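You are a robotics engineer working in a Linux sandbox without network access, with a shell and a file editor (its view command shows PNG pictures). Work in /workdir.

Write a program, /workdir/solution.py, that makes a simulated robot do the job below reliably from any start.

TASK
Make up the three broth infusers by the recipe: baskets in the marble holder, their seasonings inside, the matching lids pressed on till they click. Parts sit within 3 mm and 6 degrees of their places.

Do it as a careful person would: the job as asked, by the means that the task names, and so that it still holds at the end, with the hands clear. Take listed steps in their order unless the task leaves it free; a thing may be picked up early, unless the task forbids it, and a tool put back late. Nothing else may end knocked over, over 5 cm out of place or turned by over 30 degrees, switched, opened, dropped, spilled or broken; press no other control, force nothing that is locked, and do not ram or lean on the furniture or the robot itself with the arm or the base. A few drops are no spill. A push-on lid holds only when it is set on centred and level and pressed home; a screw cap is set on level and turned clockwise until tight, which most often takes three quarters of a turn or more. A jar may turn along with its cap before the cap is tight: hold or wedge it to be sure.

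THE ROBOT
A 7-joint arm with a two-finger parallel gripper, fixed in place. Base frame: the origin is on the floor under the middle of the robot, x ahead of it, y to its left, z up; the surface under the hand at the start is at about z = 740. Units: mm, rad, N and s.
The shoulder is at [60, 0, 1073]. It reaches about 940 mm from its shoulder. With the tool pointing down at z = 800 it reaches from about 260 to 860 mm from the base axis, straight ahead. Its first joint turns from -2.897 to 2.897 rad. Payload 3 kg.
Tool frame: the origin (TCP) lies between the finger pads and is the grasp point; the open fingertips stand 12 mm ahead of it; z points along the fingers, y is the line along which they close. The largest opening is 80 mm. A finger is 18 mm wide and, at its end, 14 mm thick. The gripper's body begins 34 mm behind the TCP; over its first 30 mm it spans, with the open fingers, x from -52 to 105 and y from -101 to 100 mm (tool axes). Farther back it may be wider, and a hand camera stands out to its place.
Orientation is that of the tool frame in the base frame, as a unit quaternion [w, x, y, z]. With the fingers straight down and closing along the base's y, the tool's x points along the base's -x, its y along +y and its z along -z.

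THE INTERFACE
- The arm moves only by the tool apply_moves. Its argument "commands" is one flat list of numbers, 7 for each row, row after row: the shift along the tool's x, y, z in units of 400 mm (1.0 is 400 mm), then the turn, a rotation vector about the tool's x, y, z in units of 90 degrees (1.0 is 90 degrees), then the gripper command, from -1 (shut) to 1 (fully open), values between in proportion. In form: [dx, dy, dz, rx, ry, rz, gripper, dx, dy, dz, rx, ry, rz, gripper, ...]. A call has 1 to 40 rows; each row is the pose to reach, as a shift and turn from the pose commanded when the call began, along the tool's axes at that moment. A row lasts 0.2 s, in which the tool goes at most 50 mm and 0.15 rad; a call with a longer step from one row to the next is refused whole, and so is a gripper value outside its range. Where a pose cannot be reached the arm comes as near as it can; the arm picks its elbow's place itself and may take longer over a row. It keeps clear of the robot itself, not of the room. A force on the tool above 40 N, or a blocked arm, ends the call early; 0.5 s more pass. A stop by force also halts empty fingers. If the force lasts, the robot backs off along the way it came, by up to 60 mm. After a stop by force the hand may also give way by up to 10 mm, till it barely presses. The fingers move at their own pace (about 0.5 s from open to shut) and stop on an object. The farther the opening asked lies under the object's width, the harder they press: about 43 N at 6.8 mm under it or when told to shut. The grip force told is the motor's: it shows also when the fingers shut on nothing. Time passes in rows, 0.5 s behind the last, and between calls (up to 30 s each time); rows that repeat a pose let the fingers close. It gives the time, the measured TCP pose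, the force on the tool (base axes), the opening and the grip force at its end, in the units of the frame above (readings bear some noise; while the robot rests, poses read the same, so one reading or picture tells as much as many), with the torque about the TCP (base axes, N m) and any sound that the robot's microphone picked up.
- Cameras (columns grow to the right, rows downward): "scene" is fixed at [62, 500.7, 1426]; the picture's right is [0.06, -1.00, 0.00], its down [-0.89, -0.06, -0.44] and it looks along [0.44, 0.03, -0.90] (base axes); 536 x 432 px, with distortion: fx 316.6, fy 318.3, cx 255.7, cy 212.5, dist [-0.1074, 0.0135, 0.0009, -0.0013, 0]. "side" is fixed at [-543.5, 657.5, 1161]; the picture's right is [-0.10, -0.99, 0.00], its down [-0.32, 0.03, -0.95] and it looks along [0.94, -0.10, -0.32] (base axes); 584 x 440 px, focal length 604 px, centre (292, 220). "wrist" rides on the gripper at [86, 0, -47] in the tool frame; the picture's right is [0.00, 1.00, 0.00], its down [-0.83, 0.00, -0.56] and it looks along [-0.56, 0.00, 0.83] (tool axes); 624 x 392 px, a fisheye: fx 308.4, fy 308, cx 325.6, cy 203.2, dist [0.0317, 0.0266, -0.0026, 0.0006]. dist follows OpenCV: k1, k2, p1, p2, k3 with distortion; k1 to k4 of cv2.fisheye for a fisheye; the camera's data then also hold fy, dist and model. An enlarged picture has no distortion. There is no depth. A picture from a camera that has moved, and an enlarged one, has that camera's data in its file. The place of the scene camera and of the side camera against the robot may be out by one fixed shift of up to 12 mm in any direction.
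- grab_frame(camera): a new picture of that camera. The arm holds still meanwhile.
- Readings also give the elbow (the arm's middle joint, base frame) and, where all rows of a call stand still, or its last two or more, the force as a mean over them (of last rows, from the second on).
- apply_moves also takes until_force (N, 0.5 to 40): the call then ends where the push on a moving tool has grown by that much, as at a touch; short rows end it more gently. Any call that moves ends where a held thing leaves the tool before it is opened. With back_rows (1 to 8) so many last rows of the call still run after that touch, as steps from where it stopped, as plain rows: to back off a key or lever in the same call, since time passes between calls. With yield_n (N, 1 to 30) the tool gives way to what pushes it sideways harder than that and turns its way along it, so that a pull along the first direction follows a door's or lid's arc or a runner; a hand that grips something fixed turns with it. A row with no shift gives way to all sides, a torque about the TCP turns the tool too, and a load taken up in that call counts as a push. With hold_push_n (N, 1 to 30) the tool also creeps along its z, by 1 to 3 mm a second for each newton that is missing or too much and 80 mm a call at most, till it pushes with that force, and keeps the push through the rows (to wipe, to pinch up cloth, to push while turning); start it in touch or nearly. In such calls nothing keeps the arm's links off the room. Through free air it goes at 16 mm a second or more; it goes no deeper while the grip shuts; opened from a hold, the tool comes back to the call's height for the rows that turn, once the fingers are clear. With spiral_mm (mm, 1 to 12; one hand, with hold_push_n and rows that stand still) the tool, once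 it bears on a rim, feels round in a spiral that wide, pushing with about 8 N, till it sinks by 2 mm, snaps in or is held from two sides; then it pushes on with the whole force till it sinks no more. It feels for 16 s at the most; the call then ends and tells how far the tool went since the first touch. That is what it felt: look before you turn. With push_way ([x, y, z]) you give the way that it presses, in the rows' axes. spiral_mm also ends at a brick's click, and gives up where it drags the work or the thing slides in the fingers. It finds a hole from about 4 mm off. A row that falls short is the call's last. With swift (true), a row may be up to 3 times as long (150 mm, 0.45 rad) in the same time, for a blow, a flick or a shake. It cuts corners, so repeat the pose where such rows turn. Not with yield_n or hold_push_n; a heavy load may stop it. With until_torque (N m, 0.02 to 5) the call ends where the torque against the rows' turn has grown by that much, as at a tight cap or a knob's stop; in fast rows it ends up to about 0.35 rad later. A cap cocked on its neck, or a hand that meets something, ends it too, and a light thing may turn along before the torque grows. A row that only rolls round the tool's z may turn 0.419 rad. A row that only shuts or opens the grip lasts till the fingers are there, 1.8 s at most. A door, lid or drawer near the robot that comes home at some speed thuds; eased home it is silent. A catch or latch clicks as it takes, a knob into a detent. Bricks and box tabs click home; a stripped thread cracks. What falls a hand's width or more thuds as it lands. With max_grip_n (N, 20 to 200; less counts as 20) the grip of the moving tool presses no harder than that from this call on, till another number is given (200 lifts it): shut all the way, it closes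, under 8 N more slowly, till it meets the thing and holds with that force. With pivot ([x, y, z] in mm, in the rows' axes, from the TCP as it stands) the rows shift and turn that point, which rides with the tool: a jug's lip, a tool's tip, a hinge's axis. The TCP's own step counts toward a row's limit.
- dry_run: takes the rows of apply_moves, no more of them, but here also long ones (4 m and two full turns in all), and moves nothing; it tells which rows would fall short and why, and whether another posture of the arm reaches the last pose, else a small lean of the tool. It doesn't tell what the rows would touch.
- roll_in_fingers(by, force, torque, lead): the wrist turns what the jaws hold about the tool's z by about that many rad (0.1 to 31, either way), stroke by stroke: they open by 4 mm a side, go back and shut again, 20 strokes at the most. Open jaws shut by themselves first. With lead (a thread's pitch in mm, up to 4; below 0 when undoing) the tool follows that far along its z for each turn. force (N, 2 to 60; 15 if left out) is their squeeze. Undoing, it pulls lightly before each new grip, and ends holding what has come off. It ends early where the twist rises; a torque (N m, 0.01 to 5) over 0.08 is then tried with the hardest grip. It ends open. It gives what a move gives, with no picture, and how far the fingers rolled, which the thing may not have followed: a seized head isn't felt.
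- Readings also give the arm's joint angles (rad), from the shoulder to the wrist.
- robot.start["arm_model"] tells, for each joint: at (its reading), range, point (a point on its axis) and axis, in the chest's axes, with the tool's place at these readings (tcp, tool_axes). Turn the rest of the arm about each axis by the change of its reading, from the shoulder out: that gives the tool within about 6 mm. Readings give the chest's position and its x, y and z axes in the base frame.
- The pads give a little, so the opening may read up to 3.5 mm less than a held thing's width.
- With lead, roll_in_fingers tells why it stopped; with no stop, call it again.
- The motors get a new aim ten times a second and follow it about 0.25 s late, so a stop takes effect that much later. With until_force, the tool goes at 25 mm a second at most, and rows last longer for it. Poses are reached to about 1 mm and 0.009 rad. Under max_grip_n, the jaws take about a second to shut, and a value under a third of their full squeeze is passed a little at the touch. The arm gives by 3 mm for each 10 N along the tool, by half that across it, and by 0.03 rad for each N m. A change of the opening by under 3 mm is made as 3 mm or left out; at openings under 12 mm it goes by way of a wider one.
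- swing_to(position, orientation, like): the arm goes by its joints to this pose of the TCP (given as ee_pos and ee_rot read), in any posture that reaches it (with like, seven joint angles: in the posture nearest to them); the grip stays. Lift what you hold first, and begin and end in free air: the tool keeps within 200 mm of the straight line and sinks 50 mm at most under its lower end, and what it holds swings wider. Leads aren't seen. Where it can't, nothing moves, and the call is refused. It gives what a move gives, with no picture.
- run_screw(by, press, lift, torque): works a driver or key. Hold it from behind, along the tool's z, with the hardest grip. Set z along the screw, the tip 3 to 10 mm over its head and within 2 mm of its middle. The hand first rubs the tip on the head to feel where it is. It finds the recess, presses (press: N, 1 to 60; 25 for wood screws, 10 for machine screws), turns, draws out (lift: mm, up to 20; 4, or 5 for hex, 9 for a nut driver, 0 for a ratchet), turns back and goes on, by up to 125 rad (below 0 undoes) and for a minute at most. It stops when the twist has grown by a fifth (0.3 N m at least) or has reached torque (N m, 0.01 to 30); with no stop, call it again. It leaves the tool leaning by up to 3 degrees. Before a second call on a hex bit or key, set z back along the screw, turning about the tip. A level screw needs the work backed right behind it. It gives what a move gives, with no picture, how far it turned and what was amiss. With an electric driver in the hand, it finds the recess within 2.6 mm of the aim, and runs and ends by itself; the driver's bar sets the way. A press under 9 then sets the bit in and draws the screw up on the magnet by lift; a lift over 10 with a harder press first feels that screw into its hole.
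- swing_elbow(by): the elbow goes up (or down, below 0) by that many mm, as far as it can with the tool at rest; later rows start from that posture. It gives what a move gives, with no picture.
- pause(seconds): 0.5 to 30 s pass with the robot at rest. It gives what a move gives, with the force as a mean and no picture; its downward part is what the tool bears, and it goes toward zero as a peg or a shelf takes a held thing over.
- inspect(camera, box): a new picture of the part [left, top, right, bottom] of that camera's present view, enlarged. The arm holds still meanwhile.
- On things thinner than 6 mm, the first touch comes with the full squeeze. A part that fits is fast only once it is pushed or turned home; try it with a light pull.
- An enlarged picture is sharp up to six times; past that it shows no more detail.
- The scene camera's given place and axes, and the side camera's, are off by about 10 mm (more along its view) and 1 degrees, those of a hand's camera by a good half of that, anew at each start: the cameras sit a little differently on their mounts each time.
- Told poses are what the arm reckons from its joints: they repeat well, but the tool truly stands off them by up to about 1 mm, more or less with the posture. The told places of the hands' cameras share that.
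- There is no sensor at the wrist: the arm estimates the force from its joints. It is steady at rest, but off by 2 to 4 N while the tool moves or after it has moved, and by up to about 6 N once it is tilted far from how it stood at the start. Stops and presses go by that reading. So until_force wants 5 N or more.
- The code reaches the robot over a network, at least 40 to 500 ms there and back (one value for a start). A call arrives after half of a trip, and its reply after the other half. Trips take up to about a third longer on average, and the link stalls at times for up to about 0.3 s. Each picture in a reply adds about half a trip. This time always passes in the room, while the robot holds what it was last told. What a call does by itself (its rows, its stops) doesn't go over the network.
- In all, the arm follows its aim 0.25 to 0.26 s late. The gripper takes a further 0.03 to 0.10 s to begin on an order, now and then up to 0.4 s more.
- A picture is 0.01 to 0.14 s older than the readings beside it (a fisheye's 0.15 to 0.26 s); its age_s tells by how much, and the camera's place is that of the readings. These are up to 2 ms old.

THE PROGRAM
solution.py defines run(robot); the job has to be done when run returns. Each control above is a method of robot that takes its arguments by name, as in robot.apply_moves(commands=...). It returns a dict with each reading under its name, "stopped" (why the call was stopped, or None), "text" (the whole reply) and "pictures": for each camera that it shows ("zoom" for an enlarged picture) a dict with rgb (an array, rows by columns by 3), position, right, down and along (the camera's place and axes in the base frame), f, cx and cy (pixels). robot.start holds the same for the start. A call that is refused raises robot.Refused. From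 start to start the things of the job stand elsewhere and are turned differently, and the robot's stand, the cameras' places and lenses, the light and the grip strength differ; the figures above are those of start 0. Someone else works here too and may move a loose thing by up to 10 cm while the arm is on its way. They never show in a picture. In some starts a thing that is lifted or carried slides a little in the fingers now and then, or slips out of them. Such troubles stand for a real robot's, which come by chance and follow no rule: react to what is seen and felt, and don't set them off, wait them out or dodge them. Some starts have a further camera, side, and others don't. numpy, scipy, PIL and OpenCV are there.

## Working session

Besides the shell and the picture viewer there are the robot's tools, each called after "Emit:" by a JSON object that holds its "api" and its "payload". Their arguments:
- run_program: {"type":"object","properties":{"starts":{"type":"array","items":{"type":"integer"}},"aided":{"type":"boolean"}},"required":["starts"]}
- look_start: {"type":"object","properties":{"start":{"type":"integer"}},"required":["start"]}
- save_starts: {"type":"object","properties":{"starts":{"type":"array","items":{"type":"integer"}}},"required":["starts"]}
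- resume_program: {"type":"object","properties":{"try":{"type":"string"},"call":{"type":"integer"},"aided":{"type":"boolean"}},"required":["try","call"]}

Start 0 reads:
time: 0.0
ee_pos: [356.5, 329.0, 1066.9]
ee_rot: [0.0, 0.0, 1.0, 0.0]
wrist_force: [0.0, 0.0, 0.0]
torque: [0.0, 0.0, 0.0]
opening: 80.1
grasp_force: 0.1
joint angles: [0.838, -0.309, 0.0, 2.416, 0.0, 1.035, 0.838]
elbow: [47.9, -12.8, 1399.0]
chest position: [0.0, -0.0, 1072.9]
chest axes: [[1.0, 0.0, 0.0], [0.0, 1.0, 0.0], [0.0, 0.0, 1.0]]
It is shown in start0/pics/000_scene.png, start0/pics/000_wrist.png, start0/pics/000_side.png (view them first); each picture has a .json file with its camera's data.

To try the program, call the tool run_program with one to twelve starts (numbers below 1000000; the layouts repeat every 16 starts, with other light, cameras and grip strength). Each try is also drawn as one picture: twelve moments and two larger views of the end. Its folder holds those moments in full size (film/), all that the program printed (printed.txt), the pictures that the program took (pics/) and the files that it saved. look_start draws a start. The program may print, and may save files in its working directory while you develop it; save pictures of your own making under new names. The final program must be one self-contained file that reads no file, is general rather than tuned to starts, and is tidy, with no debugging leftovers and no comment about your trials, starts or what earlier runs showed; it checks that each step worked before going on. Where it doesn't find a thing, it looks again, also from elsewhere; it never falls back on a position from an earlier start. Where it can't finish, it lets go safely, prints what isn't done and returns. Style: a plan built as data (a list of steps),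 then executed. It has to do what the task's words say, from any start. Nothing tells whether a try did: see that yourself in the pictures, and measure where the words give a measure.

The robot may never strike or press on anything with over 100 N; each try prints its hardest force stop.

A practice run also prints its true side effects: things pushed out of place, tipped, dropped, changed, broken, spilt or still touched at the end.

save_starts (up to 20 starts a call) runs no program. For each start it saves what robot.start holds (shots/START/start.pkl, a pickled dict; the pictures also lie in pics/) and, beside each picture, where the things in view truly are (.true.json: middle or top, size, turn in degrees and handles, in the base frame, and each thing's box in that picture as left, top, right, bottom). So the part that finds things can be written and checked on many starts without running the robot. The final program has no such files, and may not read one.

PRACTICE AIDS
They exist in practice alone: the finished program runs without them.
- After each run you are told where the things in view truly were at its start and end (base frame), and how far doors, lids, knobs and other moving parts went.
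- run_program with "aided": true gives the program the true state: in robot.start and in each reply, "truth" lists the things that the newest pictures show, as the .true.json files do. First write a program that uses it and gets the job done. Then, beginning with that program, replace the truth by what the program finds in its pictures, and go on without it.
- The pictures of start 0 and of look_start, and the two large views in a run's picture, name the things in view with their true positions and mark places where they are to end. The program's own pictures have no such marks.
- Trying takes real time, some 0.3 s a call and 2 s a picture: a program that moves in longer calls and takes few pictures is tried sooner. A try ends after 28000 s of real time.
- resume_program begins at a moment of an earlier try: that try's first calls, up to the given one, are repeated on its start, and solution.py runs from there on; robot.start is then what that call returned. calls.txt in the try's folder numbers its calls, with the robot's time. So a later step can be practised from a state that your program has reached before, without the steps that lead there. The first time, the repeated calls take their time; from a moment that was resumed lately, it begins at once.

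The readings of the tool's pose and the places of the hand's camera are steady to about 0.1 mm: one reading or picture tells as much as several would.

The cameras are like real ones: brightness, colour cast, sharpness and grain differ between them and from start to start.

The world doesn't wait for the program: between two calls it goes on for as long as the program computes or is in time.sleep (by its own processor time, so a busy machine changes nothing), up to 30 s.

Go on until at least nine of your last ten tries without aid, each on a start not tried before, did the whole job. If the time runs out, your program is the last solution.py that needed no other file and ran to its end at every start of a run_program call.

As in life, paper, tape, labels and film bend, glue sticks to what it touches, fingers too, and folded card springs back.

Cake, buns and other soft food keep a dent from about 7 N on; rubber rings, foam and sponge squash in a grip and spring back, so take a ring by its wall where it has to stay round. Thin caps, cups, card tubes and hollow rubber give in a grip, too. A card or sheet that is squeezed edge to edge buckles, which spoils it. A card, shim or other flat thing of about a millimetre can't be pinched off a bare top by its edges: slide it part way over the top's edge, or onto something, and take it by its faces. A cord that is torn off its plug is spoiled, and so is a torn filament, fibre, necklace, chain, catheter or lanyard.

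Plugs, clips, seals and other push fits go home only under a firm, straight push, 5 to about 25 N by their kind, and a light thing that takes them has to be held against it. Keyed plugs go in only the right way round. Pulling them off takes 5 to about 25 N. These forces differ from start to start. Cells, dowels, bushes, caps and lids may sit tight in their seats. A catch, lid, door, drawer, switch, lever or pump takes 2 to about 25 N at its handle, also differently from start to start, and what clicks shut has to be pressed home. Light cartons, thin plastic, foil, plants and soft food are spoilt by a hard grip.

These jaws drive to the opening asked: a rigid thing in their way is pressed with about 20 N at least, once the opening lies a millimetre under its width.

```bash
cd /workdir; ls -laR . | head -50; for f in start0/pics/*.json; do echo $f; cat $f; echo; done; nproc; free -g; python3 -c "import cv2, scipy, numpy; print(cv2.__version__, scipy.__version__, numpy.__version__)"
```

```text
.:
total 16
drwxr-xr-x  4 agent agent 4096 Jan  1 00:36 .
drwxr-xr-x 22 root  root  4096 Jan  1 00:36 ..
drwxr-xr-x  2 agent agent 4096 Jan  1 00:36 pics
drwxr-xr-x  3 agent agent 4096 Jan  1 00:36 start0

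./pics:
total 8
drwxr-xr-x 2 agent agent 4096 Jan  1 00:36 .
drwxr-xr-x 4 agent agent 4096 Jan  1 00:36 ..

./start0:
total 12
drwxr-xr-x 3 agent agent 4096 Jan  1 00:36 .
drwxr-xr-x 4 agent agent 4096 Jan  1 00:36 ..
drwxr-xr-x 2 agent agent 4096 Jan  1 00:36 pics

./start0/pics:
total 980
drwxr-xr-x 2 agent agent   4096 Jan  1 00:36 .
drwxr-xr-x 3 agent agent   4096 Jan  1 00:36 ..
-rw-r--r-- 1 agent agent    272 Jan  1  1970 000_scene.json
-rw-r--r-- 1 agent agent 338237 Jan  1  1970 000_scene.png
-rw-r--r-- 1 agent agent    198 Jan  1  1970 000_side.json
-rw-r--r-- 1 agent agent 341092 Jan  1  1970 000_side.png
-rw-r--r-- 1 agent agent    271 Jan  1  1970 000_wrist.json
-rw-r--r-- 1 agent agent 296975 Jan  1  1970 000_wrist.png
start0/pics/000_scene.json
{"position": [62.0, 500.7, 1426.0], "right": [0.0633, -0.998, 0.0], "down": [-0.8949, -0.0568, -0.4426], "along": [0.4417, 0.028, -0.8967], "f": 316.6, "cx": 255.7, "cy": 212.5, "fy": 318.3, "dist": [-0.1074, 0.0135, 0.0009, -0.0013, 0], "model": "radial", "age_s": 0.083}
start0/pics/000_side.json
{"position": [-543.5, 657.5, 1161.0], "right": [-0.1025, -0.9947, 0.0], "down": [-0.3178, 0.0328, -0.9476], "along": [0.9426, -0.0972, -0.3194], "f": 604.4, "cx": 292.0, "cy": 220.0, "age_s": 0.054}
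start0/pics/000_wrist.json
{"position": [270.2, 329.0, 1114.6], "right": [0.0008, 1.0, -0.0005], "down": [0.8277, -0.0004, 0.5612], "along": [0.5612, -0.0008, -0.8277], "f": 308.4, "cx": 325.6, "cy": 203.2, "fy": 308.0, "dist": [0.0317, 0.0266, -0.0026, 0.0006], "model": "fisheye", "age_s": 0.205}
2
               total        used        free      shared  buff/cache   available
Mem:               3           0           3           0           0           3
Swap:              0           0           0
4.12.0 1.16.1 2.3.5
```

View /workdir/start0/pics/000_scene.png

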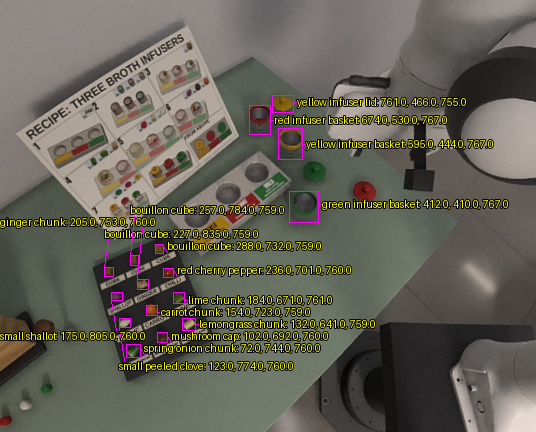

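View /workdir/start0/pics/000_wrist.png

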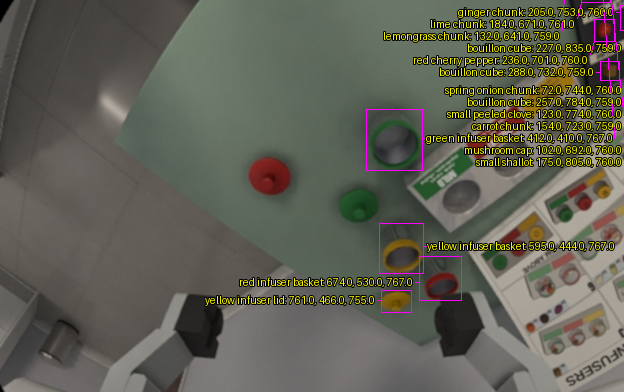

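View /workdir/start0/pics/000_side.png

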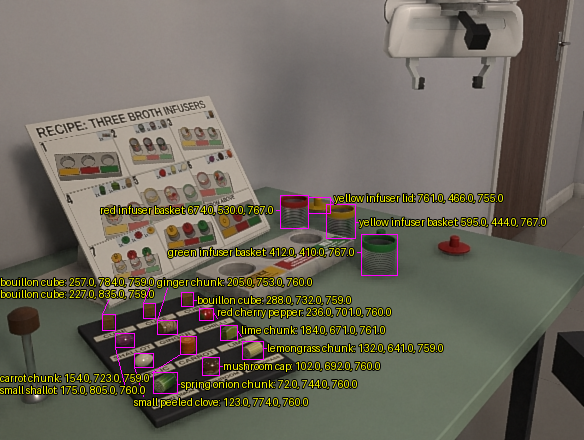

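Emit:
{"api": "save_starts", "payload": {"starts": [0,1,2,3,4,5,6,7,8,9,10,11,12,13,14,15]}}

```text
shots/0: start.pkl, pics/000_scene.true.json, pics/000_wrist.true.json, pics/000_side.true.json
shots/1: start.pkl, pics/000_scene.true.json, pics/000_wrist.true.json, pics/000_side.true.json
shots/2: start.pkl, pics/000_scene.true.json, pics/000_wrist.true.json, pics/000_side.true.json
shots/3: start.pkl, pics/000_scene.true.json, pics/000_wrist.true.json, pics/000_side.true.json
shots/4: start.pkl, pics/000_scene.true.json, pics/000_wrist.true.json, pics/000_side.true.json
shots/5: start.pkl, pics/000_scene.true.json, pics/000_wrist.true.json, pics/000_side.true.json
shots/6: start.pkl, pics/000_scene.true.json, pics/000_wrist.true.json, pics/000_side.true.json
shots/7: start.pkl, pics/000_scene.true.json, pics/000_wrist.true.json, pics/000_side.true.json
shots/8: start.pkl, pics/000_scene.true.json, pics/000_wrist.true.json, pics/000_side.true.json
shots/9: start.pkl, pics/000_scene.true.json, pics/000_wrist.true.json, pics/000_side.true.json
shots/10: start.pkl, pics/000_scene.true.json, pics/000_wrist.true.json, pics/000_side.true.json
shots/11: start.pkl, pics/000_scene.true.json, pics/000_wrist.true.json, pics/000_side.true.json
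shots/12: start.pkl, pics/000_scene.true.json, pics/000_wrist.true.json, pics/000_side.true.json
shots/13: start.pkl, pics/000_scene.true.json, pics/000_wrist.true.json, pics/000_side.true.json
shots/14: start.pkl, pics/000_scene.true.json, pics/000_wrist.true.json, pics/000_side.true.json
shots/15: start.pkl, pics/000_scene.true.json, pics/000_wrist.true.json, pics/000_side.true.json
```

```bash
cd /workdir; ls -R shots | head -40; cat shots/0/pics/*.true.json 2>/dev/null | head -100
```

```text
shots:
0
1
10
11
12
13
14
15
2
3
4
5
6
7
8
9

shots/0:
pics
start.pkl

shots/0/pics:
000_scene.json
000_scene.png
000_scene.true.json
000_side.json
000_side.png
000_side.true.json
000_wrist.json
000_wrist.png
000_wrist.true.json

shots/1:
pics
start.pkl

shots/1/pics:
000_scene.json
000_scene.png
{"time_s": 0.0, "things": [{"name": "yellow infuser basket", "centre": [595.0, 444.0, 767.0], "size": [58.0, 58.0, 55.0], "yaw": -42.0, "tilt": 0, "foot_top_z": [740.0, 795.0], "box": [278, 128, 302, 159]}, {"name": "bouillon cube", "centre": [227.0, 835.0, 759.0], "size": [15.0, 15.0, 15.0], "yaw": -78.0, "tilt": 0, "foot_top_z": [752.0, 767.0], "box": [104, 267, 113, 276]}, {"name": "ginger chunk", "centre": [205.0, 753.0, 760.0], "size": [22.0, 18.0, 15.0], "yaw": -65.0, "tilt": 1, "foot_top_z": [752.0, 767.0], "box": [137, 279, 148, 289]}, {"name": "lime chunk", "centre": [184.0, 671.0, 761.0], "size": [18.0, 18.0, 17.0], "yaw": -52.0, "tilt": 0, "foot_top_z": [752.0, 769.0], "box": [173, 292, 184, 303]}, {"name": "spring onion chunk", "centre": [72.0, 744.0, 760.0], "size": [22.0, 16.0, 15.0], "yaw": -39.0, "tilt": 0, "foot_top_z": [752.0, 767.0], "box": [126, 344, 140, 357]}, {"name": "red infuser basket", "centre": [674.0, 530.0, 767.0], "size": [58.0, 58.0, 55.0], "yaw": -40.0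, "tilt": 0, "foot_top_z": [740.0, 795.0], "box": [249, 105, 270, 134]}, {"name": "bouillon cube", "centre": [257.0, 784.0, 759.0], "size": [15.0, 15.0, 15.0], "yaw": -76.0, "tilt": 0, "foot_top_z": [752.0, 767.0], "box": [130, 255, 138, 265]}, {"name": "small peeled clove", "centre": [123.0, 774.0, 760.0], "size": [24.0, 17.0, 15.0], "yaw": -63.0, "tilt": 0, "foot_top_z": [752.0, 767.0], "box": [119, 318, 130, 327]}, {"name": "lemongrass chunk", "centre": [132.0, 641.0, 759.0], "size": [22.0, 16.0, 15.0], "yaw": -50.0, "tilt": 0, "foot_top_z": [752.0, 767.0], "box": [182, 318, 195, 330]}, {"name": "red cherry pepper", "centre": [236.0, 701.0, 760.0], "size": [22.0, 18.0, 17.0], "yaw": -37.0, "tilt": 0, "foot_top_z": [752.0, 769.0], "box": [163, 268, 173, 277]}, {"name": "green infuser basket", "centre": [412.0, 410.0, 767.0], "size": [58.0, 58.0, 55.0], "yaw": -74.0, "tilt": 0, "foot_top_z": [740.0, 795.0], "box": [289, 191, 318, 222]}, {"name": "bouillon cube", "centre": [288.0, 732.0, 759.0], "size": [15.0, 15.0, 15.0], "yaw": -74.0, "tilt": 0, "foot_top_z": [752.0, 767.0], "box": [155, 244, 163, 253]}, {"name": "carrot chunk", "centre": [154.0, 723.0, 759.0], "size": [20.0, 20.0, 15.0], "yaw": -61.0, "tilt": 0, "foot_top_z": [752.0, 767.0], "box": [146, 305, 157, 315]}, {"name": "mushroom cap", "centre": [102.0, 692.0, 760.0], "size": [21.0, 21.0, 16.0], "yaw": -48.0, "tilt": 0, "foot_top_z": [752.0, 767.0], "box": [157, 332, 167, 342]}, {"name": "small shallot", "centre": [175.0, 805.0, 760.0], "size": [24.0, 16.0, 16.0], "yaw": -85.0, "tilt": 0, "foot_top_z": [752.0, 768.0], "box": [111, 292, 122, 300]}, {"name": "yellow infuser lid", "centre": [761.0, 466.0, 755.0], "size": [59.0, 59.0, 30.0], "yaw": -21.0, "tilt": 0, "foot_top_z": [740.0, 770.0], "box": [272, 95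, 293, 112]}]}{"time_s": 0.0, "things": [{"name": "yellow infuser basket", "centre": [595.0, 444.0, 767.0], "size": [58.0, 58.0, 55.0], "yaw": -42.0, "tilt": 0, "foot_top_z": [740.0, 795.0], "box": [326, 204, 355, 238]}, {"name": "bouillon cube", "centre": [227.0, 835.0, 759.0], "size": [15.0, 15.0, 15.0], "yaw": -78.0, "tilt": 0, "foot_top_z": [752.0, 767.0], "box": [102, 314, 115, 330]}, {"name": "ginger chunk", "centre": [205.0, 753.0, 760.0], "size": [22.0, 18.0, 15.0], "yaw": -65.0, "tilt": 1, "foot_top_z": [752.0, 767.0], "box": [157, 320, 177, 334]}, {"name": "lime chunk", "centre": [184.0, 671.0, 761.0], "size": [18.0, 18.0, 17.0], "yaw": -52.0, "tilt": 0, "foot_top_z": [752.0, 769.0], "box": [220, 325, 237, 340]}, {"name": "spring onion chunk", "centre": [72.0, 744.0, 760.0], "size": [22.0, 16.0, 15.0], "yaw": -39.0, "tilt": 0, "foot_top_z": [752.0, 767.0], "box": [153, 372, 177, 393]}, {"name": "red infuser basket", "centre": [674.0, 530.0, 767.0], "size": [58.0, 58.0, 55.0], "yaw": -40.0, "tilt": 0, "foot_top_z": [740.0, 795.0], "box": [280, 195, 308, 228]}, {"name": "bouillon cube", "centre": [257.0, 784.0, 759.0], "size": [15.0, 15.0, 15.0], "yaw": -76.0, "tilt": 0, "foot_top_z": [752.0, 767.0], "box": [143, 303, 155, 318]}, {"name": "small peeled clove", "centre": [123.0, 774.0, 760.0], "size": [24.0, 17.0, 15.0], "yaw": -63.0, "tilt": 0, "foot_top_z": [752.0, 767.0], "box": [134, 353, 153, 367]}, {"name": "lemongrass chunk", "centre": [132.0, 641.0, 759.0], "size": [22.0, 16.0, 15.0], "yaw": -50.0, "tilt": 0, "foot_top_z": [752.0, 767.0], "box": [242, 341, 263, 359]}, {"name": "red cherry pepper", "centre": [236.0, 701.0, 760.0], "size": [22.0, 18.0, 17.0], "yaw": -37.0, "tilt": 0, "foot_top_z": [752.0, 769.0], "box": [199, 308, 213, 320]}, {"name": "green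 infuser basket", "centre": [412.0, 410.0, 767.0], "size": [58.0, 58.0, 55.0], "yaw": -74.0, "tilt": 0, "foot_top_z": [740.0, 795.0], "box": [361, 234, 397, 275]}, {"name": "bouillon cube", "centre": [288.0, 732.0, 759.0], "size": [15.0, 15.0, 15.0], "yaw": -74.0, "tilt": 0, "foot_top_z": [752.0, 767.0], "box": [181, 292, 193, 306]}, {"name": "carrot chunk", "centre": [154.0, 723.0, 759.0], "size": [20.0, 20.0, 15.0], "yaw": -61.0, "tilt": 0, "foot_top_z": [752.0, 767.0], "box": [180, 336, 196, 354]}, {"name": "mushroom cap", "centre": [102.0, 692.0, 760.0], "size": [21.0, 21.0, 16.0], "yaw": -48.0, "tilt": 0, "foot_top_z": [752.0, 767.0], "box": [202, 357, 219, 375]}, {"name": "small shallot", "centre": [175.0, 805.0, 760.0], "size": [24.0, 16.0, 16.0], "yaw": -85.0, "tilt": 0, "foot_top_z": [752.0, 768.0], "box": [115, 333, 134, 347]}, {"name": "yellow infuser lid", "centre": [761.0, 466.0, 755.0], "size": [59.0, 59.0, 30.0], "yaw": -21.0, "tilt": 0, "foot_top_z": [740.0, 770.0], "box": [308, 197, 330, 213]}]}{"time_s": 0.0, "things": [{"name": "yellow infuser basket", "centre": [595.0, 444.0, 767.0], "size": [58.0, 58.0, 55.0], "yaw": -42.0, "tilt": 0, "foot_top_z": [740.0, 795.0], "box": [379, 223, 423, 273]}, {"name": "bouillon cube", "centre": [227.0, 835.0, 759.0], "size": [15.0, 15.0, 15.0], "yaw": -78.0, "tilt": 0, "foot_top_z": [752.0, 767.0], "box": [650, 33, 672, 56]}, {"name": "ginger chunk", "centre": [205.0, 753.0, 760.0], "size": [22.0, 18.0, 15.0], "yaw": -65.0, "tilt": 1, "foot_top_z": [752.0, 767.0], "box": [620, 5, 645, 30]}, {"name": "lime chunk", "centre": [184.0, 671.0, 761.0], "size": [18.0, 18.0, 17.0], "yaw": -52.0, "tilt": 0, "foot_top_z": [752.0, 769.0], "box": [581, -29, 610, 2]}, {"name": "spring onion chunk", "centre": [72.0, 744.0, 760.0],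 "size": [22.0, 16.0, 15.0], "yaw": -39.0, "tilt": 0, "foot_top_z": [752.0, 767.0], "box": [632, -84, 644, -68]}, {"name": "red infuser basket", "centre": [674.0, 530.0, 767.0], "size": [58.0, 58.0, 55.0], "yaw": -40.0, "tilt": 0, "foot_top_z": [740.0, 795.0], "box": [419, 256, 461, 300]}, {"name": "bouillon cube", "centre": [257.0, 784.0, 759.0], "size": [15.0, 15.0, 15.0], "yaw": -76.0, "tilt": 0, "foot_top_z": [752.0, 767.0], "box": [626, 47, 647, 66]}, {"name": "small peeled clove", "centre": [123.0, 774.0, 760.0], "size": [24.0, 17.0, 15.0], "yaw": -63.0, "tilt": 0, "foot_top_z": [752.0, 767.0], "box": [640, -49, 663, -23]}, {"name": "lemongrass chunk", "centre": [132.0, 641.0, 759.0], "size": [22.0, 16.0, 15.0], "yaw": -50.0, "tilt": 0, "foot_top_z": [752.0, 767.0], "box": [566, -77, 602, -41]}, {"name": "red cherry pepper", "centre": [236.0, 701.0, 760.0], "size": [22.0, 18.0, 17.0], "yaw": -37.0, "tilt": 0, "foot_top_z": [752.0, 769.0], "box": [594, 19, 614, 41]}, {"name": "green infuser basket", "centre": [412.0, 410.0, 767.0], "size": [58.0, 58.0, 55.0], "yaw": -74.0, "tilt": 0, "foot_top_z": [740.0, 795.0], "box": [366, 109, 422, 170]}, {"name": "bouillon cube", "centre": [288.0, 732.0, 759.0], "size": [15.0, 15.0, 15.0], "yaw": -74.0, "tilt": 0, "foot_top_z": [752.0, 767.0], "box": [600, 61, 619, 80]}, {"name": "carrot chunk", "centre": [154.0, 723.0, 759.0], "size": [20.0, 20.0, 15.0], "yaw": -61.0, "tilt": 0, "foot_top_z": [752.0, 767.0], "box": [610, -41, 641, -9]}, {"name": "mushroom cap", "centre": [102.0, 692.0, 760.0], "size": [21.0, 21.0, 16.0], "yaw": -48.0, "tilt": 0, "foot_top_z": [752.0, 767.0], "box": [598, -87, 632, -52]}, {"name": "small shallot", "centre": [175.0, 805.0, 760.0], "size": [24.0, 16.0, 16.0], "yaw": -85.0, "tilt": 0, "foot_top_z":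 [752.0, 768.0], "box": [648, -5, 668, 17]}, {"name": "yellow infuser lid", "centre": [761.0, 466.0, 755.0], "size": [59.0, 59.0, 30.0], "yaw": -21.0, "tilt": 0, "foot_top_z": [740.0, 770.0], "box": [381, 290, 411, 312]}]}
```

```bash
cd /workdir; mkdir -p v; cat > mont.py <<'E'
import pickle, numpy as np, cv2, json
for g in range(4):
    ims=[]
    for s in range(g*4,g*4+4):
        d=pickle.load(open(f'shots/{s}/start.pkl','rb'))
        p=d['pictures']
        row=[]
        for c in ['scene','wrist','side']:
            im=np.zeros((440,624,3),np.uint8)
            if c in p:
                r=p[c]['rgb']; h,w=min(440,r.shape[0]),min(624,r.shape[1]); im[:h,:w]=r[:h,:w]
            cv2.putText(im,f'{s} {c}',(5,20),0,0.7,(255,255,0),2)
            row.append(im)
        ims.append(np.hstack(row))
    cv2.imwrite(f'v/m{g}.png',np.vstack(ims)[...,::-1])
for s in range(16):
    d=pickle.load(open(f'shots/{s}/start.pkl','rb'))
    print(s,d['ee_pos'],d['ee_rot'],d.get('chest position'),{c:(p['rgb'].shape,p['f'],p['position']) for c,p in d['pictures'].items()})
d=pickle.load(open(f'shots/0/start.pkl','rb'))
for k,v in d.items():
    if k!='pictures': print(k,':',v)
for k,v in d['pictures']['wrist'].items():
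    if k!='rgb': print(k,v)
E
python3 mont.py
```

```text
0 [356.5, 329.0, 1066.9] [0.0, 0.0, 1.0, 0.0] [0.0, -0.0, 1072.9] {'scene': ((432, 536, 3), 316.6, array([  62. ,  500.7, 1426. ])), 'wrist': ((392, 624, 3), 308.4, array([ 270.2,  329. , 1114.6])), 'side': ((440, 584, 3), 604.4, array([-543.5,  657.5, 1161. ]))}
1 [369.2, 85.7, 1083.3] [0.0, 0.0, 1.0, 0.0] [0.1, 0.1, 1073.1] {'scene': ((432, 536, 3), 316.1, array([ 228.5, -630.4, 1433.6])), 'wrist': ((392, 624, 3), 308.4, array([ 283.9,   85.2, 1130.9])), 'side': ((440, 584, 3), 587.3, array([ 116.6,  746.3, 1217. ]))}
2 [361.4, 323.5, 1069.3] [0.0, 0.0, 1.0, 0.0] [0.1, -0.1, 1073.2] {'scene': ((432, 536, 3), 296.5, array([ 401.5, -628.3, 1434.2])), 'wrist': ((392, 624, 3), 308.4, array([ 275.8,  323.7, 1117.1])), 'side': ((440, 584, 3), 604.4, array([-222. ,  998.8, 1152.6]))}
3 [-41.0, 494.3, 1031.9] [0.0, 0.001, 1.0, -0.001] [0.0, 0.0, 1072.9] {'scene': ((432, 536, 3), 291.4, array([ 408.2, -626. , 1280.9])), 'wrist': ((392, 624, 3), 308.4, array([-126.7,  494.6, 1079.6])), 'side': ((440, 584, 3), 604.4, array([-493.3,  834.6, 1095. ]))}
4 [46.2, 405.1, 1020.3] [0.001, -0.001, 1.0, 0.0] [0.0, -0.2, 1072.9] {'scene': ((432, 536, 3), 273.6, array([ 395.3,  637.4, 1426.8])), 'wrist': ((392, 624, 3), 308.4, array([ -39.9,  404.8, 1067.8])), 'side': ((440, 584, 3), 604.4, array([-467.9,  800.8, 1223.7]))}
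5 [160.4, 407.6, 1078.3] [0.0, 0.001, 1.0, 0.001] [0.1, 0.1, 1072.9] {'scene': ((432, 536, 3), 248.5, array([  60.5,  640.8, 1267. ])), 'wrist': ((392, 624, 3), 308.4, array([  74.7,  408.1, 1125.8])), 'side': ((440, 584, 3), 604.4, array([-885.1,  737.3, 1151.1]))}
6 [394.1, 282.6, 1091.4] [0.0, -0.001, 1.0, 0.0] [-0.0, 0.1, 1073.0] {'scene': ((432, 536, 3), 275.9, array([  58.1,  638.5, 1427.2])), 'wrist': ((392, 624, 3), 308.4, array([ 308.1,  282.7, 1139. ])), 'side': ((440, 584, 3), 604.4, array([-487.9,  755.2, 1083.7]))}
7 [393.4, 347.5, 1074.0] [0.0, 0.0, 1.0, 0.0] [0.0, 0.0, 1072.9] {'scene': ((432, 536, 3), 270.4, array([ 403.4, -473.7, 1444.6])), 'wrist': ((392, 624, 3), 308.4, array([ 307.6,  347.8, 1121.7])), 'side': ((440, 584, 3), 552.4, array([-361.4,  520.7, 1452.7]))}
8 [-2.7, 545.8, 1034.0] [0.0, 0.0, 1.0, 0.0] [-0.1, -0.2, 1073.0] {'scene': ((432, 536, 3), 242.5, array([ 222.5,  507.5, 1264.4])), 'wrist': ((392, 624, 3), 308.4, array([ -88.8,  545.7, 1081.8])), 'side': ((440, 584, 3), 604.4, array([-500.7,  604.2, 1117. ]))}
9 [104.6, 485.8, 1075.5] [0.0, 0.0, 1.0, 0.0] [0.2, 0.2, 1072.9] {'scene': ((432, 536, 3), 269.2, array([ 218.4,  641.5, 1424.6])), 'wrist': ((392, 624, 3), 308.4, array([  19. ,  485.5, 1123. ])), 'side': ((440, 584, 3), 543.7, array([-333.8, 1034.2, 1140.5]))}
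10 [200.9, 318.8, 1020.8] [0.0, -0.001, 1.0, 0.001] [0.0, -0.1, 1073.1] {'scene': ((432, 536, 3), 264.9, array([ 399.2,  644.6, 1423.8])), 'wrist': ((392, 624, 3), 308.4, array([ 115.1,  318.6, 1068.3])), 'side': ((440, 584, 3), 604.4, array([-496.4,  637.4, 1139.2]))}
11 [220.3, 375.8, 1028.0] [0.0, 0.0, 1.0, 0.0] [0.0, 0.1, 1072.9] {'scene': ((432, 536, 3), 320.7, array([ 397.2,  498.9, 1423.4])), 'wrist': ((392, 624, 3), 308.4, array([ 134.4,  375.7, 1075.5])), 'side': ((440, 584, 3), 602.9, array([-491.4,  770.3, 1269.6]))}
12 [428.9, 284.3, 992.5] [0.0, 0.0, 1.0, 0.0] [0.1, 0.1, 1073.0] {'scene': ((432, 536, 3), 248.6, array([ 400.4,  646.5, 1423.4])), 'wrist': ((392, 624, 3), 308.4, array([ 343. ,  284.5, 1040.2])), 'side': ((440, 584, 3), 604.4, array([-561.9,  540.2, 1057.5]))}
13 [349.9, 336.2, 1073.3] [0.0, 0.001, 1.0, 0.0] [-0.0, -0.0, 1073.0] {'scene': ((432, 536, 3), 275.7, array([  62.1,  647.5, 1426.2])), 'wrist': ((392, 624, 3), 308.4, array([ 264.1,  336.4, 1120.9])), 'side': ((440, 584, 3), 588.1, array([-468.5,  738.1, 1216.9]))}
14 [342.9, 442.3, 1088.8] [-0.001, -0.001, 1.0, 0.0] [0.1, -0.1, 1073.0] {'scene': ((432, 536, 3), 291.0, array([ 220. , -625.5, 1438.8])), 'wrist': ((392, 624, 3), 308.4, array([ 257.2,  442.4, 1136.8])), 'side': ((440, 584, 3), 597.8, array([ 163.1,  833.8, 1168.3]))}
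15 [419.8, 294.2, 1019.4] [0.0, 0.0, 1.0, 0.0] [-0.1, -0.1, 1073.0] {'scene': ((432, 536, 3), 298.9, array([ 407.6, -483.3, 1430.5])), 'wrist': ((392, 624, 3), 308.4, array([ 333.8,  294.3, 1066.9])), 'side': ((440, 584, 3), 604.4, array([ 144.3,  804.8, 1173.2]))}
stopped : None
text : time: 0.0
ee_pos: [356.5, 329.0, 1066.9]
ee_rot: [0.0, 0.0, 1.0, 0.0]
wrist_force: [0.0, 0.0, 0.0]
torque: [0.0, 0.0, 0.0]
opening: 80.1
grasp_force: 0.1
joint angles: [0.838, -0.309, 0.0, 2.416, 0.0, 1.035, 0.838]
elbow: [47.9, -12.8, 1399.0]
chest position: [0.0, -0.0, 1072.9]
chest axes: [[1.0, 0.0, 0.0], [0.0, 1.0, 0.0], [0.0, 0.0, 1.0]]
time : 0.0
ee_pos : [356.5, 329.0, 1066.9]
ee_rot : [0.0, 0.0, 1.0, 0.0]
wrist_force : [0.0, 0.0, 0.0]
torque : [0.0, 0.0, 0.0]
opening : 80.1
grasp_force : 0.1
joint angles : [0.838, -0.309, 0.0, 2.416, 0.0, 1.035, 0.838]
elbow : [47.9, -12.8, 1399.0]
chest position : [0.0, -0.0, 1072.9]
chest axes : [[1.0, 0.0, 0.0], [0.0, 1.0, 0.0], [0.0, 0.0, 1.0]]
arm_model : {'at': [0.83689, -0.30857, 0.00052, 2.41554, 0.00052, 1.03498, 0.83706], 'range': [[-2.86234, 2.86234], [-1.72788, 1.72788], [-2.86234, 2.86234], [0.10472, 3.03687], [-2.86234, 2.86234], [-0.57596, 3.12414], [-3.64774, 2.07694]], 'point': [[60.0, 0.0, 0.0], [60.0, 0.0, 0.0], [-4.3, -71.3, 301.1], [48.3, -12.9, 326.1], [297.5, 263.7, 200.9], [297.5, 263.7, 200.9], [356.4, 329.1, 93.9]], 'axis': [[0.0, 0.0, 1.0], [-0.7426, 0.6698, 0.0], [-0.2034, -0.2255, 0.9528], [-0.743, 0.6693, -0.0002], [0.5755, 0.6387, -0.5107], [-0.7428, 0.6695, 0.0003], [-0.0003, 0.0, -1.0]], 'slides': [False, False, False, False, False, False, False], 'tcp': [356.4, 329.1, -6.1], 'tool_axes': [[-1.0, -0.0002, 0.0003], [-0.0002, 1.0, 0.0], [-0.0003, 0.0, -1.0]]}
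position [ 270.2  329.  1114.6]
right [ 8.e-04  1.e+00 -5.e-04]
down [ 8.277e-01 -4.000e-04  5.612e-01]
along [ 5.612e-01 -8.000e-04 -8.277e-01]
f 308.4
cx 325.6
cy 203.2
fy 308.0
dist [ 0.0317  0.0266 -0.0026  0.0006]
model fisheye
age_s 0.205
```

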